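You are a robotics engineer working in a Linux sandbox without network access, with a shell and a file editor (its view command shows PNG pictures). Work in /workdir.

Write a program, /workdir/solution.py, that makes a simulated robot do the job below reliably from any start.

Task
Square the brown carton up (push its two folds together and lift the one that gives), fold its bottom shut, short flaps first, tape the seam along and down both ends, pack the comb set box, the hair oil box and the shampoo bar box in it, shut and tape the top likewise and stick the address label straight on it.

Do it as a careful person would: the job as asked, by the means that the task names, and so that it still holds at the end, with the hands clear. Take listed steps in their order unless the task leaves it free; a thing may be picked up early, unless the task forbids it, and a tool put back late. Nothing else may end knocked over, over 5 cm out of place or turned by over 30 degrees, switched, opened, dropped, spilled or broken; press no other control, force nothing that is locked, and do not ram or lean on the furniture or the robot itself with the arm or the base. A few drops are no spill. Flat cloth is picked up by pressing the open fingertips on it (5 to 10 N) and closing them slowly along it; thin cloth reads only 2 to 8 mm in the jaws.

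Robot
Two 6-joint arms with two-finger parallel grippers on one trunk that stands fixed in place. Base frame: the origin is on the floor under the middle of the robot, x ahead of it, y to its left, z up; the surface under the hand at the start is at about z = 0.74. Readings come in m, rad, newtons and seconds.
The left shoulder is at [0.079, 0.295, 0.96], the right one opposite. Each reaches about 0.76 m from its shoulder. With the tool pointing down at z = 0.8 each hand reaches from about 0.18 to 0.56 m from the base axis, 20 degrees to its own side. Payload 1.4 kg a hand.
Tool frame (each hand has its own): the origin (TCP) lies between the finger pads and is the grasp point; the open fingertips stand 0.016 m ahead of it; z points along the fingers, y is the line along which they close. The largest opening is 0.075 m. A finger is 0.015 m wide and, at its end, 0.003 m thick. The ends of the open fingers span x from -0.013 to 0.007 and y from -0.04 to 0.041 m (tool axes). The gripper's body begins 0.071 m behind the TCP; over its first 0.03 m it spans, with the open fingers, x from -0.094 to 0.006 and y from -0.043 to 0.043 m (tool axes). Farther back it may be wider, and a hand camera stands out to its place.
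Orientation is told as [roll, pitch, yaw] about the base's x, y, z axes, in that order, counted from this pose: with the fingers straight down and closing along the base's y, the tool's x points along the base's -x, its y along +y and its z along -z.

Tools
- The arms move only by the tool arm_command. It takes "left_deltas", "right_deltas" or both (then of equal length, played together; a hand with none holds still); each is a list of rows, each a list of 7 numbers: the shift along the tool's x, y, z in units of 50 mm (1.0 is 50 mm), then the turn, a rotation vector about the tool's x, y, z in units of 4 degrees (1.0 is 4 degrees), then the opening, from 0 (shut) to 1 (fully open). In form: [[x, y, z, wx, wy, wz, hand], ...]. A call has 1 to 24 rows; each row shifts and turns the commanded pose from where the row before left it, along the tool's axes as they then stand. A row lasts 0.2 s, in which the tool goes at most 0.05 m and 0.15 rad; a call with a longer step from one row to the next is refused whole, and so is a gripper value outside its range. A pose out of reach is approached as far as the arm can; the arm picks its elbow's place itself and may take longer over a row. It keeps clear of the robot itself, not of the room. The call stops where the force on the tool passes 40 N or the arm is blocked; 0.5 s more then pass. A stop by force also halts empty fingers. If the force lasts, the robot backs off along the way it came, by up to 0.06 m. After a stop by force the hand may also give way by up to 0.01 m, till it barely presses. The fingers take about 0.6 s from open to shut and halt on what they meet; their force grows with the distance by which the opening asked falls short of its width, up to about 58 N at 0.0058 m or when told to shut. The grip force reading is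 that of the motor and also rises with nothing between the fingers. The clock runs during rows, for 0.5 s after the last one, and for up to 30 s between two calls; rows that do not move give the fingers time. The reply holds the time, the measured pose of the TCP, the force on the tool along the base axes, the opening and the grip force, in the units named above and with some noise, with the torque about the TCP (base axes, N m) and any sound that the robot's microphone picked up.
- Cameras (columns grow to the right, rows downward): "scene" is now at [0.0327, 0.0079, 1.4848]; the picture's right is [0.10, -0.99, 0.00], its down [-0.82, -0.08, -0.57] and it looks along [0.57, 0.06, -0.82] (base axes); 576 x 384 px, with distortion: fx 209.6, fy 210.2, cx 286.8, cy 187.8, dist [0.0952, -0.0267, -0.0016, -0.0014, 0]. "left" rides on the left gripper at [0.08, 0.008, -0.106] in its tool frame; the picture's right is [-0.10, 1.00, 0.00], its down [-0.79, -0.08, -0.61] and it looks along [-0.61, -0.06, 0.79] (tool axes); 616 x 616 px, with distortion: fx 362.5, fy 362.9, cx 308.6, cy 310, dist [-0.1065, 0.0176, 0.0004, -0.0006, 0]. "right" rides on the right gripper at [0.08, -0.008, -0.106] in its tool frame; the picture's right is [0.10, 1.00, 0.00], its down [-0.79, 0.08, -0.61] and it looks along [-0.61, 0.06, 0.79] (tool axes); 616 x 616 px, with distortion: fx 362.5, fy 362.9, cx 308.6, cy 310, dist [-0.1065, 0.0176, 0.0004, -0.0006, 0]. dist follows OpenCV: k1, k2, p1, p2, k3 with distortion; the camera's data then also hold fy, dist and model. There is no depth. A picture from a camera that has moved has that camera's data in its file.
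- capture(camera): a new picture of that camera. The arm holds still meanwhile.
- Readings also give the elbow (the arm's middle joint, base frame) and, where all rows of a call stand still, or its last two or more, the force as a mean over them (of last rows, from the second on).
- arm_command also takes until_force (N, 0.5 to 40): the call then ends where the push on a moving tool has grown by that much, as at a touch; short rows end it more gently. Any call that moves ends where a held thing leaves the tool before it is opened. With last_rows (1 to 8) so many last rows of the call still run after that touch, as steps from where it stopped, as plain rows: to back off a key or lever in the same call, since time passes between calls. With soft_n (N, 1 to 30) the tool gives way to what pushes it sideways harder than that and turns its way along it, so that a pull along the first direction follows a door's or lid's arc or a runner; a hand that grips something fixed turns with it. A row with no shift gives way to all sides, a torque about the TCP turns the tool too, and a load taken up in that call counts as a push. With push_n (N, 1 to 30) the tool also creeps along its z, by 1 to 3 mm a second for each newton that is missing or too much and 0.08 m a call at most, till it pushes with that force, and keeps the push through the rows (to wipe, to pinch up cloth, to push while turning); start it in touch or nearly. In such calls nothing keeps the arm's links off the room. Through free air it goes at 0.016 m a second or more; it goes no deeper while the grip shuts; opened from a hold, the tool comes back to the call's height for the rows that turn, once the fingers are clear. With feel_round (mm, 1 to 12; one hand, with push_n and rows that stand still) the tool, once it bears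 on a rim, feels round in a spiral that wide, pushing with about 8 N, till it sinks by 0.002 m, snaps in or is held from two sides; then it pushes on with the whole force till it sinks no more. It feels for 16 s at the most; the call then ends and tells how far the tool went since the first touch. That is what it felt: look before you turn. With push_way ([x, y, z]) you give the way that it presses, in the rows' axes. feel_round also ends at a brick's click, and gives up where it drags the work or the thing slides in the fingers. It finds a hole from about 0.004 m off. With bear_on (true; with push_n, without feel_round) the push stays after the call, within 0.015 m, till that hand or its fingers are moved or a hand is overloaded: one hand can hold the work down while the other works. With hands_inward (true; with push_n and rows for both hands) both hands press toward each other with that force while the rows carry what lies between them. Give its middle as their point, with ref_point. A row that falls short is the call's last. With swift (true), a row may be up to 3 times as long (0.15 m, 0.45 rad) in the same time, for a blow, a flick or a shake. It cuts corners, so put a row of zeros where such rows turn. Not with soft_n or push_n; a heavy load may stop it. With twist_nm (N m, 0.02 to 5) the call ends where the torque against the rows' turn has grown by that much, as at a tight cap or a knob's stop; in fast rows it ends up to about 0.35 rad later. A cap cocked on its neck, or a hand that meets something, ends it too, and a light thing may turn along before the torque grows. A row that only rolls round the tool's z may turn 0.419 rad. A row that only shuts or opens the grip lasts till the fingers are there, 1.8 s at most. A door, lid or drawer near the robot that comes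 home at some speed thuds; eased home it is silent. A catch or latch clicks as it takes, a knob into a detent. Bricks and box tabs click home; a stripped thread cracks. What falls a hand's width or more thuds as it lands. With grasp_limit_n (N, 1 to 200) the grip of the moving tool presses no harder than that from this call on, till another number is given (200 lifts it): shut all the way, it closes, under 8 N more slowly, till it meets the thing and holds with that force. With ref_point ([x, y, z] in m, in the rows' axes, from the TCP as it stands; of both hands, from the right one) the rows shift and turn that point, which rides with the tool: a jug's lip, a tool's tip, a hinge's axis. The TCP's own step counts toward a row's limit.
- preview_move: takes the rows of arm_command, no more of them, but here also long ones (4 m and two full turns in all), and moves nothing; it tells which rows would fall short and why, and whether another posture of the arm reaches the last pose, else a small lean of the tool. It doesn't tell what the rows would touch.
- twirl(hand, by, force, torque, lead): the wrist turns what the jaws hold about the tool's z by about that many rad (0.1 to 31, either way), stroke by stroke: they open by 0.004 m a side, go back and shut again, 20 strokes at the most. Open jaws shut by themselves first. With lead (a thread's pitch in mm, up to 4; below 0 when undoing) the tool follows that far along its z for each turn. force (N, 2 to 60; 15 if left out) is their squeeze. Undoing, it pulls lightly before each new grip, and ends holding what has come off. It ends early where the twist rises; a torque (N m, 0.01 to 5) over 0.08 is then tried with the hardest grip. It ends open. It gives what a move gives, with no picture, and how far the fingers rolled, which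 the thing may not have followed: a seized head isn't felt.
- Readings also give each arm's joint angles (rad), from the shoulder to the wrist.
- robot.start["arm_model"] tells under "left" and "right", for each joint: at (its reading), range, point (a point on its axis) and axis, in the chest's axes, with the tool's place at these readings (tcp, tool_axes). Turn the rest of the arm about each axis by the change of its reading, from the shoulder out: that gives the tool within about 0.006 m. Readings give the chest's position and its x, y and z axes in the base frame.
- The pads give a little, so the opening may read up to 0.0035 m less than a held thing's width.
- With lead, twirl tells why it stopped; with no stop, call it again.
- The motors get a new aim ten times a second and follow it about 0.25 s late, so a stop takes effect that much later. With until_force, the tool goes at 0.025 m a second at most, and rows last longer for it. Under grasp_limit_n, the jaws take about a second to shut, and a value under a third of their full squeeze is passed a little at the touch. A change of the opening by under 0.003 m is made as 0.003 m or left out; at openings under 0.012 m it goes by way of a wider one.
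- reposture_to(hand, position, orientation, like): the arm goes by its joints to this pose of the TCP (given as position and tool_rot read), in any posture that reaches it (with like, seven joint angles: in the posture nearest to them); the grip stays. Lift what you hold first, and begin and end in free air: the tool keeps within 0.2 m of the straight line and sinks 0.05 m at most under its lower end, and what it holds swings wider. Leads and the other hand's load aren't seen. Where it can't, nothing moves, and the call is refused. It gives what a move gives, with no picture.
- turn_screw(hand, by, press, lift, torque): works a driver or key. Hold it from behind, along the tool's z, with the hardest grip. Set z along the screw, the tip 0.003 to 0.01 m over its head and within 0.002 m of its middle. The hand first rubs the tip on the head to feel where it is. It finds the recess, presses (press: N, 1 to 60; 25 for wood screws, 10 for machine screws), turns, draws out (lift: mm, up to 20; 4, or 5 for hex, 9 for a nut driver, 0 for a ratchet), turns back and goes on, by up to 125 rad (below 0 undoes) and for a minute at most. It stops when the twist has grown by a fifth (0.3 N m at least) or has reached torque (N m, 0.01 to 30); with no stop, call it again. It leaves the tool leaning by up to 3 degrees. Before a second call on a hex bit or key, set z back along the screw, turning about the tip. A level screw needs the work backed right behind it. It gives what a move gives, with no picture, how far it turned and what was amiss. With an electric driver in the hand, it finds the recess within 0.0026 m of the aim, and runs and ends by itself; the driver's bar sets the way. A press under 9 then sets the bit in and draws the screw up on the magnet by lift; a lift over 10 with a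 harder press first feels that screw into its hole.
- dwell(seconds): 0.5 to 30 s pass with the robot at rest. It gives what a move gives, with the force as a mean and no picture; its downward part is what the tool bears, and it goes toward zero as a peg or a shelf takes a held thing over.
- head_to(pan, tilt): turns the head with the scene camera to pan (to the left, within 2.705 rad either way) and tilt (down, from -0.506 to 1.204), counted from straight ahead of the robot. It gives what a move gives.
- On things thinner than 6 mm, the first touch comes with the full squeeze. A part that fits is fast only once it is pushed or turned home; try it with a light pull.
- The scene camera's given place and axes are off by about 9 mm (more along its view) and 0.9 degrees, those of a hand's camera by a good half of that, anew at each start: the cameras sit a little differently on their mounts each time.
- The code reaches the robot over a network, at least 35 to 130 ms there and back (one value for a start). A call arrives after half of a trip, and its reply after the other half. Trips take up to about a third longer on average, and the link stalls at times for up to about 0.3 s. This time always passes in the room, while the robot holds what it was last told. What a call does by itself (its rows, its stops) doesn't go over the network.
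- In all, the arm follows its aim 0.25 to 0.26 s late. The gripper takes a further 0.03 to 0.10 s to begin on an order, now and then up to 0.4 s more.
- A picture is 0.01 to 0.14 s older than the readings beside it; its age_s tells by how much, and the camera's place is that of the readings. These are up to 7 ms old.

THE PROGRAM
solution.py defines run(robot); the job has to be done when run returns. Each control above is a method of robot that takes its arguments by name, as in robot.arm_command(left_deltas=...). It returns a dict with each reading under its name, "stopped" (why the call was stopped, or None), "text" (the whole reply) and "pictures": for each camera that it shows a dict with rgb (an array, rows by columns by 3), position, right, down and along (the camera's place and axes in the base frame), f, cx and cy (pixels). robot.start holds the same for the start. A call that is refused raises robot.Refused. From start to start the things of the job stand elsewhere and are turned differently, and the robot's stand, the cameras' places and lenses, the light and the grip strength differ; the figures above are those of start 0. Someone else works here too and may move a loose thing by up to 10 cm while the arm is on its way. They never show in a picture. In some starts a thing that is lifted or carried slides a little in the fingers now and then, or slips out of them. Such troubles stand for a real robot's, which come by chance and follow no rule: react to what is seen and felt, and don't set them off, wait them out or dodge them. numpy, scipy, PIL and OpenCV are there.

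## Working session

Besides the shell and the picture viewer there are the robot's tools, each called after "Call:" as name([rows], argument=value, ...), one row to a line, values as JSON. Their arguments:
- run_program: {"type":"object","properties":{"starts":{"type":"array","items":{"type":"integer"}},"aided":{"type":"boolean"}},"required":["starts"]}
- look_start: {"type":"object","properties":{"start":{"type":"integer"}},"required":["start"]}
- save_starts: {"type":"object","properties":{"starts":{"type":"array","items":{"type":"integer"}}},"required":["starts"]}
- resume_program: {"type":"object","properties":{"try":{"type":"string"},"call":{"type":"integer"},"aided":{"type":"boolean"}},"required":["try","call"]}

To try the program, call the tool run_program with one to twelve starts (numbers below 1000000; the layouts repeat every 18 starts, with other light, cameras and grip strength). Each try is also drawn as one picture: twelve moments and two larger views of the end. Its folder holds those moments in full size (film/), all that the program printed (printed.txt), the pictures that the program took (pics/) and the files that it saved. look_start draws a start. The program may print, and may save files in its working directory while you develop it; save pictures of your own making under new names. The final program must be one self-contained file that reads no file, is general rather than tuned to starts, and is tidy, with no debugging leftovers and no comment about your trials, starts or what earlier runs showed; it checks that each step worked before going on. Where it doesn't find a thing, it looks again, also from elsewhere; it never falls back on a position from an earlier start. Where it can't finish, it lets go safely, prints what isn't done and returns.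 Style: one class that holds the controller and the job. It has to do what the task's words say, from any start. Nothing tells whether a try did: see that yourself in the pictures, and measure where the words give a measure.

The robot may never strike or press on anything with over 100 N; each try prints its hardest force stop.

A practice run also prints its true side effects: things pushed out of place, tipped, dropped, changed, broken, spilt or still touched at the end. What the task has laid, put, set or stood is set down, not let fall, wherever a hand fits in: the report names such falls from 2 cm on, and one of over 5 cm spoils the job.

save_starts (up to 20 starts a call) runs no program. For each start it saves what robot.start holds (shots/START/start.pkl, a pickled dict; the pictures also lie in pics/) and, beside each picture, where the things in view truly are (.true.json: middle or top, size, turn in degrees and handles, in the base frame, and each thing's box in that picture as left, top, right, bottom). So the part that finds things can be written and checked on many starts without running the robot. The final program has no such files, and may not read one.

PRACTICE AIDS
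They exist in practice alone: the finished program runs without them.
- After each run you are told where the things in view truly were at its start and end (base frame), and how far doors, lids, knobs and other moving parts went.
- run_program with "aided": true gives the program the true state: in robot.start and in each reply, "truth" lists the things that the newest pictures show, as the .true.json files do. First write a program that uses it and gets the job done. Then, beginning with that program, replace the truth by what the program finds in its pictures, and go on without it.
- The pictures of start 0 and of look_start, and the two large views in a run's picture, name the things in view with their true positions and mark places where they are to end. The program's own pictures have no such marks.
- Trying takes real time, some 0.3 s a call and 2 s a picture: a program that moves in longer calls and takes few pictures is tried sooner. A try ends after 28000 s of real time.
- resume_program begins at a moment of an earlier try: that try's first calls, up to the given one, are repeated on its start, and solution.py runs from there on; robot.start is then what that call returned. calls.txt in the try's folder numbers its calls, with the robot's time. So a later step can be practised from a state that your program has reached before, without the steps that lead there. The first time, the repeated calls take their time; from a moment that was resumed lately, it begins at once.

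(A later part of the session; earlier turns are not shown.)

```bash
cd /workdir; pgrep -af "tmp/" ; tail -40 tmp/d4.log; wc -l src/*.py
```

```text
089_start112 0 [ 0.441  0.288 56.717]
   moved('move_gun', 0, 'take') 1.98 {'to_x': 0.692, 'to_y': -0.162, 'to_yaw': -42.0, 'tilt': 11.0, 'lean': 55.0, 'lift_tilt': -25.0} gun=0.6@take+1 right-tilt=0.5@take_gun+3 gun-table=0.4@lay+17 right-reach=0.4@grip_gun+14 6s
   turn_flat [25.]
     station whole 1.66 [ 0.541  0.108 -8.458] carton-gun=0.9@open_up+35 right-gun=0.6@slide_flat+18 89s
   slide_flat 1.25 {'left': -0.003, 'right': -0.084, 'tilt': 10.0, 'lean': 32.0, 'x': 0.541, 'y': 0.106, 'yaw': -8.0} right-gun=0.7@slide_flat+16 carton-gun=0.5@slide_flat+10 4s
   open_up(133,) 0.92 {'along': -0.032, 'tilt': 24.0, 'lean': 25.0, 'pitch': 45.0, 'swing': 22.0, 'pin': -0.015, 'slant': 20.0} carton-gun=0.9@open_up+35 8s
   stand_up [ 0.439  0.133  0.225 49.93 ]
     station whole 7.64 [ 0.459  0.044 26.328] carton-table=1.0@slide_standing+12 81s
   slide_standing(0,) 1.00 {'left': 2.0, 'right': 43.0, 'x': 0.463, 'y': 0.049, 'yaw': 26.0} carton-table=1.0@slide_standing+12 3s
     station whole 7.64 [ 0.459  0.044 26.328] carton-table=1.0@slide_standing+12 78s
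     station bend_flap('left', 46) 0.46 [ 0.481  0.055 39.5  ] carton-table=0.4@slide_standing+12 6s
   slide_standing(0,) 0.40 {'left': 0.076, 'right': 51.0, 'x': 0.482, 'y': 0.056, 'yaw': 40.0} carton-table=0.4@slide_standing+12 3s
     station shut_near 0.43 [ 0.455  0.091 22.874] carton-table=0.2@slide_standing+12 18s
   slide_standing(0,) [ 0.076 50.764  0.456  0.092 22.877]
     station armed 14.58 [ 0.393  0.112 59.263] arms=10.6@tape_seam+44 carton-table=3.3@slide_standing+12 right-reach=0.7@slide_standing+15 106s
   slide_standing(0,) 1.03 {'left': 1.0, 'right': 60.0, 'x': 0.395, 'y': 0.116, 'yaw': 58.0} carton-table=1.0@slide_standing+12 5s
     station armed 1.00 [ 0.48   0.034 63.136] carton-table=0.7@slide_standing+12 25s
   slide_standing(1,) 0.86 {'left': 30.0, 'right': 46.0, 'x': 0.481, 'y': 0.036, 'yaw': 63.0} carton-table=0.9@slide_standing+12 3s
   moved('move_gun', 0, None) 3.49 {'to_x': 0.75, 'to_y': -0.235, 'to_yaw': -8.0, 'tilt': 0.886, 'lean': 42.0, 'lift_tilt': 22.0} right-carton=2.8@grip_gun+14 right-tilt=0.4@take_gun+3 gun-table=0.3@lay+17 2s
   NO WAY right grip_gun+9 {'carton': array([ 0.278, -0.017, -0.005]), 'gun': array([0.409, 0.021, 0.021])} 0.53 0.53 15s
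Trouble in trying to lay the gun ready: the right arm finds no free way.
   FAILED in tape its bottom gave up
   597s
   264 src/00_head.py
   248 src/10_motion.py
    75 src/15_travel.py
   126 src/20_calib.py
   263 src/25_things.py
    65 src/30_survey.py
   144 src/35_look.py
   165 src/38_plan.py
   206 src/40_square.py
    82 src/45_flaps.py
   219 src/50_tape.py
   149 src/55_pack.py
   278 src/60_job.py
     4 src/90_run.py
  2288 total
```

```bash
cd /workdir; cat build.sh final.sh; cat exp/all.py
```

```text
#!/bin/bash
# usage: build.sh exp/file.py  -> solution.py for development
cd /workdir
cat src/[0-8]*.py > lib.py
cat lib.py dev.py $1 > solution.py
python3 -c "import ast;ast.parse(open('solution.py').read())"
#!/bin/bash
# the clean program
cd /workdir; cat src/[0-9]*.py > solution.py; python3 -c "import ast;ast.parse(open('solution.py').read())"
def experiment(c): job(c)
```

```bash
cd /workdir; ./build.sh exp/all.py; (python3 tmp/fake2.py > tmp/fake2.out 2>&1 &); cat src/38_plan.py src/60_job.py
```

```text
    # ------------------------------------------------------------------ rehearsal

    def strain(self, what, margin, comfort):
        """Count a margin that is less than comfortable: 1 where nothing is left of it."""
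        self.strains[what] = max(self.strains.get(what, 0), max(0, 1 - margin / comfort) ** 2)
        if self.rehearsing and sum(self.strains.values()) > self.tolerated:
            raise Failed("the step is too strained")

    def judge(self, rows):
        """Go through rows in thought, minding the joints' limits and the gaps around the arms."""
        for h, listed in rows.items():
            self.strain((h, "reach"), self.reach(h, [frame for _, _, frame in listed]), 0.1)
        passed = {h: [] for h in rows}
        for row in zip(*rows.values()):
            for h, (self.opening[h], self.push[h], self.aim[h]) in zip(rows, row):
                if self.push[h].any():
                    q = self.pushing(h, self.motor_angles(h, self.aim[h]))
                    self.strain((h, "reach"), min(np.min(q - JOINT_LOW), np.min(JOINT_HIGH - q)) + 0.05, 0.1)
            arms = {h: self.balls(h, self.aim[h], self.opening[h]) for h in HANDS}
            self.strain("arms", self.gap_between(*arms.values()) - self.leeway + 0.005, 0.015)
            for h in rows:
                self.strain((h, "body"), self.body_gap(h, self.aim[h], arms[h]), 0.012)
                passed[h].append(np.column_stack(arms[h]))
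        for name, boxes in self.obstacles().items():
            for h in rows:
                balls = np.array(passed[h])
                if name in self.touched:
                    balls = balls[:, -12:]
                elif name == "table":
                    balls = balls[:, np.r_[2:8, 10:22, -12:0]]
                balls = balls.reshape(-1, 4)
                gap = np.min(distances(balls[:, :3], *solids(boxes)) - balls[:, 3:])
                self.strain((h, name), max(gap, gap / 8) if name.startswith("cloth") else gap, 0.008)

    def sweep(self, name, *places):
        """Note that a thing passes through these places; in a rehearsal, mind what it would meet there."""
        if not self.rehearsing:
            return
        frames, sizes = solids(self.parts(name, whole=True))
        part, local, _ = edge_points(sizes, 0.03)
        local = apply(inverse(self.place(name)), placed(frames[part], local))
        points = np.vstack([apply(place, local) for place in places])
        for other, boxes in {**self.obstacles(name, "table"), "trunk": [(pose(TRUNK[0]), TRUNK[1])]}.items():
            gap = distances(points, *solids(boxes)).min()
            self.strain((name, other), min(gap, 6 * gap), 0.015)

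    def stand(self, name, place):
        """Note that a thing comes to stand at a place; in a rehearsal, mind that it has room there."""
        self.put(name, place)
        self.sweep(name, place)
        margin = self.inland(self.centre(name)) - (0.05 if name == "gun" or name == "carton" and self.stance in STANDING else 0.025)
        self.strain((name, "table"), min(margin, 8 * margin), 0.05)

    def inland(self, point):
        """How far a point lies inside the table's near edge."""
        return apply(inverse(self.table_corner), point)[0]

    def rehearse(self, step, values, tolerated=np.inf):
        """How much a step would strain; the rehearsal is given up past what is tolerated."""
        before = {n: getattr(self, n) for n in CHANGING}
        self.__dict__.update({n: copy.copy(value) for n, value in before.items()})
        self.rehearsing, self.strains, self.tolerated = True, {}, tolerated
        try:
            with contextlib.suppress(Failed):
                step(**values)
        finally:
            self.__dict__.update(before, rehearsing=False)
        return sum(self.strains.values())

    def plan(self, step, **settings):
        """The least strain of a step and the values for it; each setting is given as (preferred, lowest, highest)."""
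        preferred, low, high = np.array(list(settings.values()), float).reshape(-1, 3).T

        def cost(x, best):
            fee = np.sum(((x - preferred) / (high - low)) ** 2)
            return fee + (self.rehearse(step, dict(zip(settings, x)), best - fee) if fee < best else 0)

        best, least = minimise(cost, preferred, low, high, enough=0.05) if settings else ((), 0)
        if 5 < least < 100:
            start, first = None, np.inf
            for x in np.random.default_rng(0).uniform(low, high, (60, len(low))):
                start, first = min((start, first), (x, cost(x, first)), key=lambda found: found[1])
            best = min((best, least), minimise(cost, start, low, high, enough=0.05), key=lambda found: found[1])[0]
        values = dict(zip(settings, best))
        return self.rehearse(step, values), values

    def do(self, step, **settings):
        """Do a step with the values that strain least."""
        strain, values = self.plan(step, **settings)
        self.check(strain < MOST_STRAIN, "there is no room for it")
        step(**values)

    def choose(self, steps, start=None, **settings):
        """The strain, the step and the values of the first of these steps that is easy, or else of the easiest.

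        With a start, the carton may first be slid to a station that is sought from there.
        """
        planned = []
        for step in steps:
            strain, values = self.plan(step, **settings)
            if start is not None and strain > 1:
                strain = min(strain, self.station(step, start, **settings)[0])
            planned.append((strain, step, values))
            if strain < 1:
                break
        return min(planned, key=lambda p: p[0])

    def usual(self, what):
        """The usual place for a step. Where the robot stands askew, it moves to the side on which the table is nearer.

        If that leaves no table under the gun, it lies along the table's edge.
        """
        place = STATIONS[what] + ASKEW * yaw_of(self.table_corner)
        if what != "gun" or self.inland((*place[:2], TABLE)) > 0:
            return place
        along_edge = apply(inverse(self.table_corner), self.chest)[1] - 0.65
        return np.r_[apply(self.table_corner, (0.09, along_edge, 0))[:2], yaw_of(self.table_corner) - 90]

    @staticmethod
    def around(x, y, yaw, span=1.0, prefix=""):
        """Settings for a place on the table."""
        return {prefix + name: (value, value - span * reach, value + span * reach)
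                for name, value, reach in (("x", x, 0.15), ("y", y, 0.15), ("yaw", yaw, 45))}

    def station(self, step, start, **settings):
        """The least strain of a step and the carton's best place for it, sought from a place (x, y, yaw)."""
        def there(x, y, yaw, **values):
            self.sweep("carton", *[blend(self.place("carton"), on_table(x, y, yaw), t) for t in (0.5, 0.75)])
            self.stand("carton", on_table(x, y, yaw))
            step(**values)

        def slid(x, y, yaw, **values):
            slide(x, y, yaw, **{name: values.pop("slide " + name) for name in ways})
            self.withdraw(self.centre("carton"))
            step(**values)

        (slides, ways), found = self.sliding(), []
        for span in (0.3, 1.0):
            strain, values = self.plan(there, **self.around(*start, span), **settings)
            hardship, slide, _ = self.choose(slides, **self.around(values["x"], values["y"], values["yaw"], 0.04), **ways)
            if hardship > 1.5:
                strain, values = self.plan(slid, **self.around(*start, span), **settings, **{"slide " + n: way for n, way in ways.items()})
            found.append((strain, (values["x"], values["y"], values["yaw"])))
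            if strain < 0.5:
                break
        return min(found)

    def make_room(self, step, start, **settings):
        """Slide the carton to a better place if it stands badly for a step. A poor place may be a halt on the way to a good one."""
        least = np.inf
        for _ in range(3):
            strain = self.plan(step, **settings)[0]
            if strain > 1 and least > 5:
                least, place = self.station(step, start, **settings)
            if strain < max(1, least + 0.7) or strain < least + 3 and np.all(np.abs(self.things["carton"][[0, 1, 5]] - place) < (0.006, 0.008, 3)):
                return
            slides, ways = self.sliding()
            ways.update(self.around(*place, 0.04))
            self.do(self.choose(slides, **ways)[1], **ways)
            self.observe("carton")

    def work(self, step, start, **settings):
        self.make_room(step, start, **settings)
        self.do(step, **settings)

    # ------------------------------------------------------------------ the job

    def back_off(self):
        """After trouble: stop pushing, let go of what is not meant to be carried and lift the hands."""
        with contextlib.suppress(Failed):
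            self.move(*[(self.tool(h), 0 * Z) for h in HANDS])
            self.wait(1)
        for h in HANDS:
            if self.held[h] not in (None, "label") and self.width(h) < 0.008:
                self.lost = self.held[h]
                self.hold(h, None)
            with contextlib.suppress(Failed):
                if not self.held[h] and self.opening[h] < self.width(h) - 0.001:
                    self.grip(h, min(self.width(h) + 0.012, FULL_OPENING))
                if self.aim[h][2, 3] < 1.05:
                    self.move(**{h: shifted(self.aim[h] @ pose(-0.03 * Z * (not self.held[h])), (0.07 if self.held[h] else 0.02) * Z)}, speed=0.5)

    def clear_up(self):
        """Set down what the hands still hold, and look where a thing that slipped from them has got to."""
        for h in HANDS:
            if self.held[h] not in (None, "label"):
                self.withdraw(self.centre("carton"))
                self.put_back(h)
        lost, self.lost = self.lost, None
        if lost:
            self.observe(lost)

    def until(self, done, what, step, name="carton"):
        """Try a step, looking at a thing after each time, till it is done."""
        for tried in range(TRIES + 1):
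            try:
                if tried:
                    self.clear_up()
                    self.observe(name)
                if done():
                    return
                if tried < TRIES:
                    step()
            except Failed as trouble:
                print(f"Trouble in trying to {what}: {trouble}.")
                self.back_off()
        raise Failed(f"could not {what}")

    def bring_gun(self, place, span, then=None, **next_settings):
        """Lift or drag the gun to about a place where the next step can follow, or at least nearer to it.

        If it has fallen on its back, it is flipped first; if its handle is out of reach, it is drawn nearer.
        """
        def moved(way, end, then, to_x, to_y, to_yaw, lean, lift_tilt, **values):
            way(end, to_x, to_y, to_yaw, lean, lift_tilt)
            if self.rehearsing and then:
                then(**values)

        if abs(self.things["gun"][3]) > 90:
            place, span, then, next_settings = self.usual("flipping"), 1.0, self.flip_gun, {"first": (15, -10, 30)}
            if self.plan(then, **next_settings)[0] < 2:
                return self.do(then, **next_settings)
        found = []
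        for (span, then), way in itertools.product(((span, then), (1.2, None)), (self.move_gun, self.drag_gun)):
            settings = dict(self.around(*place, span, "to_"), **next_settings, lean=(13, -25, 55), lift_tilt=TILT)
            found.append((*self.choose([functools.partial(moved, way, end, then) for end in ENDS], **settings)[:2], settings))
            if found[-1][0] < MOST_STRAIN / 2:
                return self.do(found[-1][1], **settings)
        _, move, settings = min(found, key=lambda f: f[0])
        x, y = apply(self.place("gun"), GRIP)[:2] - RIGHT_SHOULDER
        if np.hypot(x, y) > 0.58:
            heading = np.degrees(np.arctan2(y, x))
            settings = {"heading": (heading, heading - 60, heading + 60), "by": (0.13, 0.05, 0.15), "pitch": (45, 30, 55)}
            move = self.choose([functools.partial(self.draw_gun, side) for side in (1, -1)], **settings)[1]
        self.work(move, self.things["carton"][[0, 1, 5]], **settings)

    def ready_gun(self):
        """Lay the gun out of the way, turned so that the hand can grip it with the camera towards its head."""
        def ready():
            x, y, _, roll, _, _ = self.things["gun"]
            return self.gun_home and abs(roll) < 90 and np.all(np.abs((x, y) - station[:2]) < 0.18) and self.plan(take, tilt=TILT)[0] < 2

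        def take(tilt):
            self.strain("gun", np.linalg.norm(self.things["gun"][:2] - self.usual("squaring")[:2]) - 0.28, 0.05)
            self.take_gun(*TAPING_GRIP, tilt)

        station = self.usual("gun")
        self.observe("gun")
        self.until(ready, "lay the gun ready", lambda: self.bring_gun(station, 1.0, take, tilt=TILT), "gun")

    def square_up(self):
        settings = {"along": (-0.04, -0.045, 0.05), "tilt": (25, 15, 30), "lean": (25, -10, 40), "pitch": (48, 44, 61), "swing": (8, -15, 35),
                    "pin": (-0.02, -0.021, 0.03), "slant": (10, 9, 32)}
        held = []

        def whole(**values):
            self.open_up(133, **values)
            self.withdraw(self.centre("carton"))
            for back in (0.05, 0):
                self.travel("right", self.upper_flap(35, self.place("carton") @ pose(0.135 * X), 0, 16, back))

        def attempt():
            corner = self.angle("corner")
            to = np.clip(held[-1] * 90 / corner, held[-1] + 3, 146) if held and corner > 70 else 133
            if corner < 20 and np.linalg.norm(apply(self.place("carton"), -(LENGTH / 2 + WIDTH) * Y)[:2] - RIGHT_SHOULDER) > 0.7:
                return self.do(self.turn_flat, turn=(25, 10, 35))
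            if corner < 20:
                self.make_room(whole, self.usual("squaring"), **settings)
            self.do(functools.partial(self.open_up, to), **settings)
            held.append(to)

        self.observe("carton")
        self.until(lambda: self.angle("corner") > 86, "square the carton up", attempt)

    def stand_on_top(self):
        def attempt():
            self.do(self.stand_up, **self.around(*self.usual("upside down"), 0.8), swing=(30, 10, 60))

        self.until(lambda: self.stance == "upside down", "stand the carton on its top", attempt)

    def shut(self):
        """Fold the four upper flaps in, the short ones first."""
        start, short = self.usual(self.stance), {"along": (0.01, 0, 0.02), "tilt": (28, 18, 34)}
        near, far = {"tilt": (76, 68, 85)}, {"tilt": (50 if self.stance == "upright" else 70, 35, 85), "lean": (15, 10, 28)}

        def whole(along, tilt, near_tilt, far_tilt, lean):
            for step, *values in ((self.bend_flap, "left", 46, along, tilt), (self.bend_flap, "right", 46, along, tilt),
                                  (self.shut_near, near_tilt), (self.shut_far, far_tilt, lean)):
                step(*values)
                self.withdraw(self.centre("carton"))

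        def crease(name):
            self.work(functools.partial(self.bend_flap, name, 46), start, **short)
            self.creased.add(name)

        self.creased = set()
        self.make_room(whole, start, **short, near_tilt=near["tilt"], far_tilt=far["tilt"], lean=far["lean"])
        for name in HANDS:
            self.until(lambda: name in self.creased, f"bend the {name} flap", functools.partial(crease, name))
        self.until(lambda: min(self.angle("left"), self.angle("right")) > 55 and self.angle("near") > 30, "fold the short flaps",
                   lambda: self.work(self.shut_near, start, **near))
        self.until(lambda: self.angle("far") > 30, "fold the far flap", lambda: self.work(self.shut_far, start, **far))

    def tape(self):
        slopes, tried = {"midway": (-0.045, -0.07, -0.03), "slope": (89, 84, 100)}, []

        def armed(**values):
            self.hold("right", "gun", self.place("gun") @ pose(GRIP, down(*TAPING_GRIP)))
            self.tape_seam(6.5, **values)

        def attempt():
            self.make_room(armed, self.usual("taping"), **slopes)
            self.ready_gun()
            self.do(functools.partial(self.take_gun, *TAPING_GRIP), tilt=TILT)
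            tried.append(min(6.5 + 0.7 * len(tried), 8))
            self.do(functools.partial(self.tape_seam, tried[-1]), **slopes)

        self.until(lambda: tried and self.tape_is_on(), "tape the seam", attempt)
        self.bend(near=90, far=90)
        if self.stance == "upside down":
            self.ready_gun()

    def make_way(self, step, **settings):
        """Set aside the boxes that stand in the way of a step."""
        def unhindered(**values):
            self.things = {name: state for name, state in self.things.items() if name not in BOXES}
            step(**values)

        def aside(name, end, to_x, to_y, to_yaw, **values):
            hand = self.take_box(name, end, **values)
            self.lay(hand, to_x, SIDE[hand] * to_y, to_yaw)

        strain = self.plan(step, **settings)[0]
        least, values = self.plan(unhindered, **settings)
        start, ways = self.things["carton"][[0, 1, 5]], dict(self.around(*STATIONS["aside"], prefix="to_"), **BOX_GRIP)
        for name in BOXES if strain > least + 1.5 else ():
            self.rehearse(step, values)
            if sum(strain for what, strain in self.strains.items() if name in what) > 0.5:
                self.observe(name)
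                self.work(self.choose([functools.partial(aside, name, end) for end in ENDS], start, **ways)[1], start, **ways)
                self.observe(name)

    def turn_upright(self):
        start = self.usual("turning")
        settings = self.around(*start, 0.6, "to_")

        def roll(to_x, to_y, to_yaw):
            self.roll_over(to_x, to_y, to_yaw)
            if self.rehearsing and self.stance != "upright":
                self.roll_over(to_x, to_y, to_yaw)

        def attempt():
            if self.stance == "upside down":
                self.make_way(roll, **settings)
                self.make_room(roll, start, **settings)
            self.do(roll, **settings)

        self.until(lambda: self.stance == "upright", "turn the carton over", attempt)

    def pack(self, name):
        hooks = ({"by": (0.05, 0.035, 0.06), "pitch": (45, 35, 60)}, {"by": (0.03, 0.02, 0.045), "pitch": (128, 120, 140)})
        start, tried = self.usual("packing"), []

        def whole(end, **values):
            self.stow_box(self.take_box(name, end, **values))

        def drawn(by, pitch, **values):
            self.draw_box(name, by, pitch)
            if self.rehearsing:
                whole(0, **values)

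        def easiest():
            self.observe(name)
            return self.choose([functools.partial(whole, end) for end in ENDS], start, **BOX_GRIP)[:2]

        def attempt():
            strain, step = easiest()
            if strain > 1:
                strains = [self.station(drawn, start, **hook, **BOX_GRIP)[0] for hook in hooks]
                if min(strains) + 0.7 < strain:
                    self.work(drawn, start, **hooks[np.argmin(strains)], **BOX_GRIP)
                    strain, step = easiest()
            neighbour = next((n for n in BOXES if WALL[name] > 0 > WALL[n] and n in self.things), None)
            if neighbour and strain > 3:
                return self.pack(neighbour)
            self.make_room(step, start, **BOX_GRIP)
            tried.append(name)
            self.do(step, **BOX_GRIP)

        if name in self.things:
            self.until(lambda: tried and self.packed_share(name) > 0.25, f"pack the {name}", attempt)
            del self.things[name]

    def return_gun(self):
        self.observe("gun")
        self.until(lambda: np.all(np.abs(wrapped(self.things["gun"][[0, 1, 5, 3]] - (*self.gun_home, 0))) < (0.022, 0.022, 12, 90)),
                   "put the gun back", lambda: self.bring_gun(self.gun_home, 0.1), "gun")

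    def label(self):
        taking, dabbing, pressed = {"pitch": (25, 18, 40), "swing": (0, -50, 50)}, {"heading": (40, -20, 60), "lean": (20, 15, 35)}, []

        def whole(pitch, swing, **values):
            self.take_label(pitch, swing)
            self.lay_label(**values)

        def attempt():
            if self.held["left"]:
                return self.do(self.lay_label, **dabbing)
            self.work(whole, self.usual("taping"), **taking, **dabbing)

        def on_top():
            return self.things["label"][2] > self.rim()[2, 3] - 0.01

        self.observe("label")
        self.note_feeder()
        self.until(on_top, "stick the label on", attempt, "label")
        self.until(lambda: pressed, "press the label on", lambda: pressed.append(self.do(self.press_label, **dabbing)))
        self.observe("label")
        label = inverse(self.rim()) @ self.place("label")
        self.check(abs(wrapped(yaw_of(label), 90)) < 6 and np.all(np.abs(label[:2, 3]) < (0.05, 0.06)), "the label is not straight on the top")

    def stages(self):
        return [("lay the gun ready", self.ready_gun), ("square the carton up", self.square_up),
                ("stand it on its top", self.stand_on_top), ("fold its bottom shut", self.shut), ("tape its bottom", self.tape),
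                ("turn it over", self.turn_upright), *[(f"pack the {name}", functools.partial(self.pack, name)) for name in BOXES],
                ("fold its top shut", self.shut), ("tape its top", self.tape), ("put the gun back", self.return_gun),
                ("stick the label on straight", self.label)]

    def run(self):
        undone = [("find the things", self.survey)] + self.stages()
        try:
            while undone:
                undone[0][1]()
                del undone[0]
        except Exception as trouble:
            print(f"Giving up: {trouble}.")
            print("Not done: " + "; ".join(what for what, _ in undone) + ".")
            for step in [self.back_off, self.clear_up] + [self.return_gun] * bool(self.gun_home) + [lambda: self.withdraw(self.centre("carton"))]:
                    step()
        else:
            print("The carton is packed, taped and labelled.")
```

```bash
cd /workdir; cat src/50_tape.py
```

```text
    # ------------------------------------------------------------------ taking and setting down

    def hold(self, hand, name, tool=None):
        """Note that a hand holds a thing, as it lies to a tool pose; with None, that it holds nothing."""
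        self.held[hand], self.load[hand], self.working_point[hand] = name, (0.0, TIP), TIP
        self.carried[hand] = np.zeros((0, 4))
        if name:
            self.grasp[hand] = grasp = inverse(self.aim[hand] if tool is None else tool) @ self.place(name)
            if name == "gun":
                balls = GUN_BALLS
                self.load[hand], self.working_point[hand] = (GUN_WEIGHT, apply(grasp, GUN_CENTRE)), apply(grasp, ROLLER)
            else:
                points = edge_points(solids(self.parts(name))[1], 0.04)[1]
                balls = np.column_stack([points, np.full(len(points), 0.001)])
            self.carried[hand] = np.column_stack([apply(grasp, balls[:, :3]), balls[:, 3]])

    def bringing(self, hand, place):
        """The tool pose that has what the hand holds at a place."""
        return place @ inverse(self.grasp[hand])

    def lay(self, hand, x, y, yaw, tilt=0.0):
        """Set what a hand holds down on the table; with a tilt, it touches with an edge and sinks flat as it is let go."""
        def lowest(tool):
            return np.min(apply(tool, self.carried[hand][:, :3])[:, 2] - self.carried[hand][:, 3])

        name = self.held[hand]
        place = self.frame_of(np.r_[x, y, self.things[name][2:5], yaw])
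        level = self.bringing(hand, place)
        goal = pose(level[:3, 3], rot(place[:3, 0], tilt) @ level[:3, :3])
        goal = shifted(goal, (lowest(level) - lowest(goal)) * Z)
        self.touched = (name,)
        self.strain((hand, "tilt"), 33 - abs(tilt), 30)
        self.travel(hand, shifted(goal, 0.06 * Z))
        self.move(**{hand: shifted(goal, 0.025 * Z)}, speed=0.7)
        self.settle(hand, tolerance=0.003)
        self.move(**{hand: shifted(goal, 0.002 * Z)}, speed=0.3)
        self.hold(hand, None)
        self.stand(name, place)
        self.move(**{hand: goal}, speed=0.3)
        self.grip(hand, self.size(name)[0] + 0.012 if name in BOXES else 0.05)
        self.move(**{hand: shifted(goal, 0.08 * Z)})

    def put_back(self, hand):
        """Set what a hand holds down where it was taken."""
        self.do(functools.partial(self.lay, hand), **self.around(*self.things[self.held[hand]][[0, 1, 5]]), tilt=TILT)

    def draw(self, hand, name, top, width, by, rotation, forces):
        """Hook the fingertips behind a thing's top and draw it along that frame's x, with forces that pull and press."""
        side, (pull, press) = np.sign(rotation[0, 2]), forces

        def hook(x, z, pull=0.0, press=0.0):
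            return touch(top, (side * (width / 2 + x), 0, z), rotation, (-side * pull, 0, -press))

        self.travel(hand, hook(-0.025, 0.025)[0], 0.0)
        self.glance(name)
        self.settle(hand)
        self.move(**{hand: [hook(0.008, 0.004), hook(0.013, -0.004), -press * Z, hook(0.013 - min(by, 0.04), -0.004, pull, press),
                            hook(0.013 - by, -0.004, pull, press), 0 * Z]}, speed=0.3)
        self.move(**{hand: hook(-by, 0.02)})
        self.stand(name, shifted(self.place(name), -side * (by - 0.005) * top[:3, 0]))

    def on_handle(self, back=0.0):
        """A level frame in the gun's handle, with x towards its head."""
        return on_table(*apply(self.place("gun"), GRIP - back * X)[:2], self.things["gun"][5]) @ pose(GRIP[2] * Z)

    def grip_gun(self, rotation, back=0.0, up=0.0, force=200):
        """Close the fingers on the lying gun's handle."""
        def handle(over=0.0):
            return self.on_handle(back) @ pose((up + over) * Z, rotation)

        self.touched = ("gun",)
        if self.rehearsing:
            (centres, radii), head = self.balls("right", handle(), 0.055), solids(self.parts("gun", whole=True)[:-1])
            self.strain(("right", "gun"), np.min(distances(centres, *head) - radii[:, None]), 0.005)
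        self.travel("right", handle(0.06), 0.055)
        self.glance("gun")
        self.gun_home = self.gun_home or tuple(self.things["gun"][[0, 1, 5]])
        self.move(right=handle(0.045))
        self.settle("right")
        self.move(right=handle(), speed=0.5)
        self.settle("right")
        self.move(right=0.03 + 0.04 * abs(rotation[2, 1]))
        self.grip("right", 0.0, force)
        self.check(0.012 < self.width("right") < 0.028 + 0.03 * abs(rotation[2, 1]), "the gun's handle is not in the fingers")

    def take_gun(self, yaw, lean, tilt=0.0):
        """Lift the gun, with the camera towards its end (yaw 0) or its head (yaw 180). In a tilted hand it turns till
        its handle lies flat on the pads."""
        self.strain(("right", "tilt"), 33 - abs(tilt), 30)
        self.grip_gun(rot(X, tilt) @ down(yaw, lean), up=0.00015 * abs(tilt))
        self.hold("right", "gun", self.on_handle() @ pose(0.00015 * abs(tilt) * Z, down(yaw, lean)))
        self.move(right=[shifted(self.aim["right"], up * Z) for up in (0.025, 0.06 + 0.001 * abs(tilt))], speed=0.4)

    def move_gun(self, end, x, y, yaw, lean, tilt):
        self.take_gun(end, lean, tilt)
        self.lay("right", x, y, yaw)

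    def drag_gun(self, end, x, y, yaw, lean, tilt):
        """Hold the gun by the very end of its handle and drag it over the table."""
        self.grip_gun(rot(X, tilt) @ down(end, lean), HANDLE_END, 0.006)
        start, goal = self.place("gun"), self.frame_of(np.r_[x, y, self.things["gun"][2:5], yaw])
        grasp, places = inverse(start) @ self.aim["right"], [blend(start, goal, t) for t in (0, 0.25, 0.5, 0.75, 1)]
        self.sweep("gun", *places[1:])
        self.stand("gun", goal)
        self.move(right=[shifted(place @ grasp, 0.008 * Z) for place in places] + [goal @ grasp], speed=0.4)
        self.grip("right", 0.055)
        self.move(right=shifted(self.aim["right"], 0.06 * Z))

    def draw_gun(self, camera_side, heading, by, pitch):
        """Draw the gun nearer by its roll of tape."""
        top = on_table(*apply(self.place("gun"), HUB)[:2], heading) @ pose(HUB[2] * Z)
        self.touched = ("gun",)
        self.sweep("gun", shifted(self.place("gun"), -by / 2 * top[:3, 0]))
        self.draw("right", "gun", top, 0.11, by, rot(Y, pitch) @ tool_axes(X, camera_side * Y), (5, 6))

    def flip_gun(self, first):
        """Turn the gun end over end: raise it by its handle, swing it past the upright and lower it.

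        While its head rests on the table, the handle swivels in a light grip. The hand's lean begins at `first`.
        """
        up, length, light = 0.006, 0.279, 14

        def swung(slope, head, lean):
            side = 0.028 * np.sign(90 - slope)
            return start @ pose((head - side, 0, up - 0.028) + rot(Y, slope) @ (-length, 0, side), down(180, first + lean))

        self.grip_gun(down(180, first), HANDLE_END, up, light)
        start = self.on_handle(HANDLE_END)
        self.stand("gun", start @ pose((length - 0.03, 0, GUN_HEIGHT - 2 * GRIP[2]), rot(Y, 180)) @ inverse(start) @ self.place("gun"))
        self.move(right=[swung(slope, head, 0) for slope, head in ((20, 0.27), (40, 0.23), (55, 0.18), (70, 0.17), (90, 0.12))], speed=0.4)
        self.grip("right", 0.0)
        self.move(right=[shifted(swung(90, 0.12, lean), 0.035 * Z) for lean in (0, 50)] + [swung(125, -0.03, 50)], speed=0.5)
        self.grip("right", 0.0, light)
        self.move(right=[swung(slope, -0.03, lean) for slope, lean in ((140, 48), (155, 42), (170, 34), (180, 30))], speed=0.4)
        self.grip("right", 0.05)
        self.move(right=shifted(self.aim["right"], 0.08 * Z))

    # ------------------------------------------------------------------ taping

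    def tape_seam(self, roll, midway, slope):
        """Roll the tape up the right end, along the seam and down the left end, and cut it.

        The roller presses with the force `roll`, while the left hand holds the carton.
        """
        rim, hold = self.rim(), 12.0

        def gun(y, z, slope, along=0.0, up=0.0):
            rotation = np.column_stack([-Z, -Y, -X]) @ rot(Z, 98 - slope)
            return self.bringing("right", rim @ pose((0, y, z) - rotation @ ROLLER, rotation)), rim[:3, :3] @ (0, along, up)

        def on_seam(z, force=0.0, against=0.0):
            return touch(rim, (0, 0.075, 0.003 + z), down(-90, 27), (0, against, -force))

        def beside(z, force=0.0, against=0.0):
            return touch(rim, (0.062, 0.01, 0.002 + z), rot((-0.64, 0.77, 0), 47) @ down(-60), (0, against, -force))

        def lead(*path, speed=0.3):
            self.follow("right", path, 0.018, "the gun's roller is off its way", speed)

        self.touched = ("carton",)
        self.travel("left", on_seam(0.085)[0], FULL_OPENING)
        self.glance("carton")
        self.move(left=on_seam(0.06))
        self.settle("left")
        self.move(left=[on_seam(0.04, 3), on_seam(0.02, 7), (*on_seam(0, hold), 0.06)], speed=0.5)
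        self.travel("right", gun(-0.17, -0.02, 90)[0])
        self.move(right=gun(-0.15, -0.064, 90))
        self.settle("right")
        self.move(right=gun(-0.135, -0.064, 90), speed=0.2)
        self.move(on_seam(0, hold, -0.65 * roll), gun(-0.135, -0.057, 90, roll), 0.5)
        self.move(right=gun(-0.135, -0.004, 90, roll), speed=0.2)
        landing = -0.105 + np.clip(self.miss("right") @ rim[:3, 1] - 0.01, 0, 0.012)
        self.move(on_seam(0, hold), gun(-0.135, -0.004, 90, 0.5), 0.5)
        self.move(right=[gun(-0.134, 0.014, 88), gun(landing - 0.002, 0.018, 86)], speed=0.4)
        lead(gun(landing, 0.013, 86, 0, -roll), gun(-0.085, 0.013, 87, 1, -roll), gun(midway, 0.013, slope, 1, -roll))
        self.bend(near=90, far=90, left=92, right=92)
        self.move(left=[on_seam(0), shifted(on_seam(0.03)[0], 0.01 * rim[:3, 1]), (*beside(0.025), 0.0), beside(0.01)])
        self.move(left=beside(0), speed=0.3)
        self.move(left=beside(0, hold))
        lead(gun(0.03, 0.013, 58, 1, -roll), gun(0.112, 0.013, 44, 1, -roll))
        lead([gun(0.116, 0.013, 43), gun(0.139, 0.012, 42), gun(0.142, -0.014, 41), gun(0.135, -0.016, 41)])
        self.sounds = ""
        for force in roll + np.array([0, 1.2, 2.4]):
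            self.move(beside(0, hold, 0.55 * force), gun(0.135, -0.019, 41, -force, -1), 0.5)
            if "rip" in self.sounds:
                break
        lead(gun(0.135, -0.057, 41, -force, -1), speed=0.2)
        self.sounds = ""
        for slope in (56, 62, 68):
            self.move(right=gun(0.123 + max(0.012, -0.0275 * np.cos(np.radians(slope + 63))), -0.057, slope, -4), speed=0.3)
            if "snap" in self.sounds:
                break
        self.move(beside(0, hold), gun(0.141, -0.05, slope), 0.5)
        self.move(right=gun(0.155, -0.05, slope))
        self.move(left=[beside(0), beside(0.025)])
        self.withdraw(rim[:3, 3])
        self.move(right=[gun(0.16, -0.05, slope), gun(0.16, 0.05, slope)])

    def tape_contrast(self):
        """How much redder and less blue than the carton beside them are points down both ends, and points along the seam."""
        rim, legs = self.rim(), (-0.012, -0.022, -0.032)
        points = np.array([(0, y, z) for y in (-0.123, 0.123) for z in legs] + [(0, y, 0.002) for y in np.linspace(-0.11, 0.11, 12)])
        normals, best = np.repeat([-Y, Y, Z], (3, 3, 12), 0), np.full(len(points), -np.inf)
        views = self.looks(*CAMERAS)
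        self.travel("right", self.lookout("right", apply(rim, points[0]), apply(rim, (-0.22, -0.3, 0.2))))
        for opening in (FULL_OPENING, 0.0):
            self.grip("right", opening)
            views += self.looks("right")
        self.withdraw(rim[:3, 3])
        for view in views:
            rgb, clear = self.sample(view, self.project(view, apply(rim, points[:, None] + np.outer((-0.012, 0.012, -0.05, 0.05), X))))
            blue, lines = self.chroma(rgb) @ (-1, 1), apply(inverse(rim), view["frame"][:3, 3]) - points
            facing = clear.all(1) & (np.sum(lines * normals, 1) > 0.2 * np.linalg.norm(lines, axis=1))
            best[facing] = np.maximum(best, blue[:, 2:].min(1) - blue[:, :2].mean(1))[facing]
        return best[:6], best[6:]

    def tape_is_on(self):
        return all(np.all(contrast[np.isfinite(contrast)] > least) for contrast, least in zip(self.tape_contrast(), (0.08, 0.3)))
```

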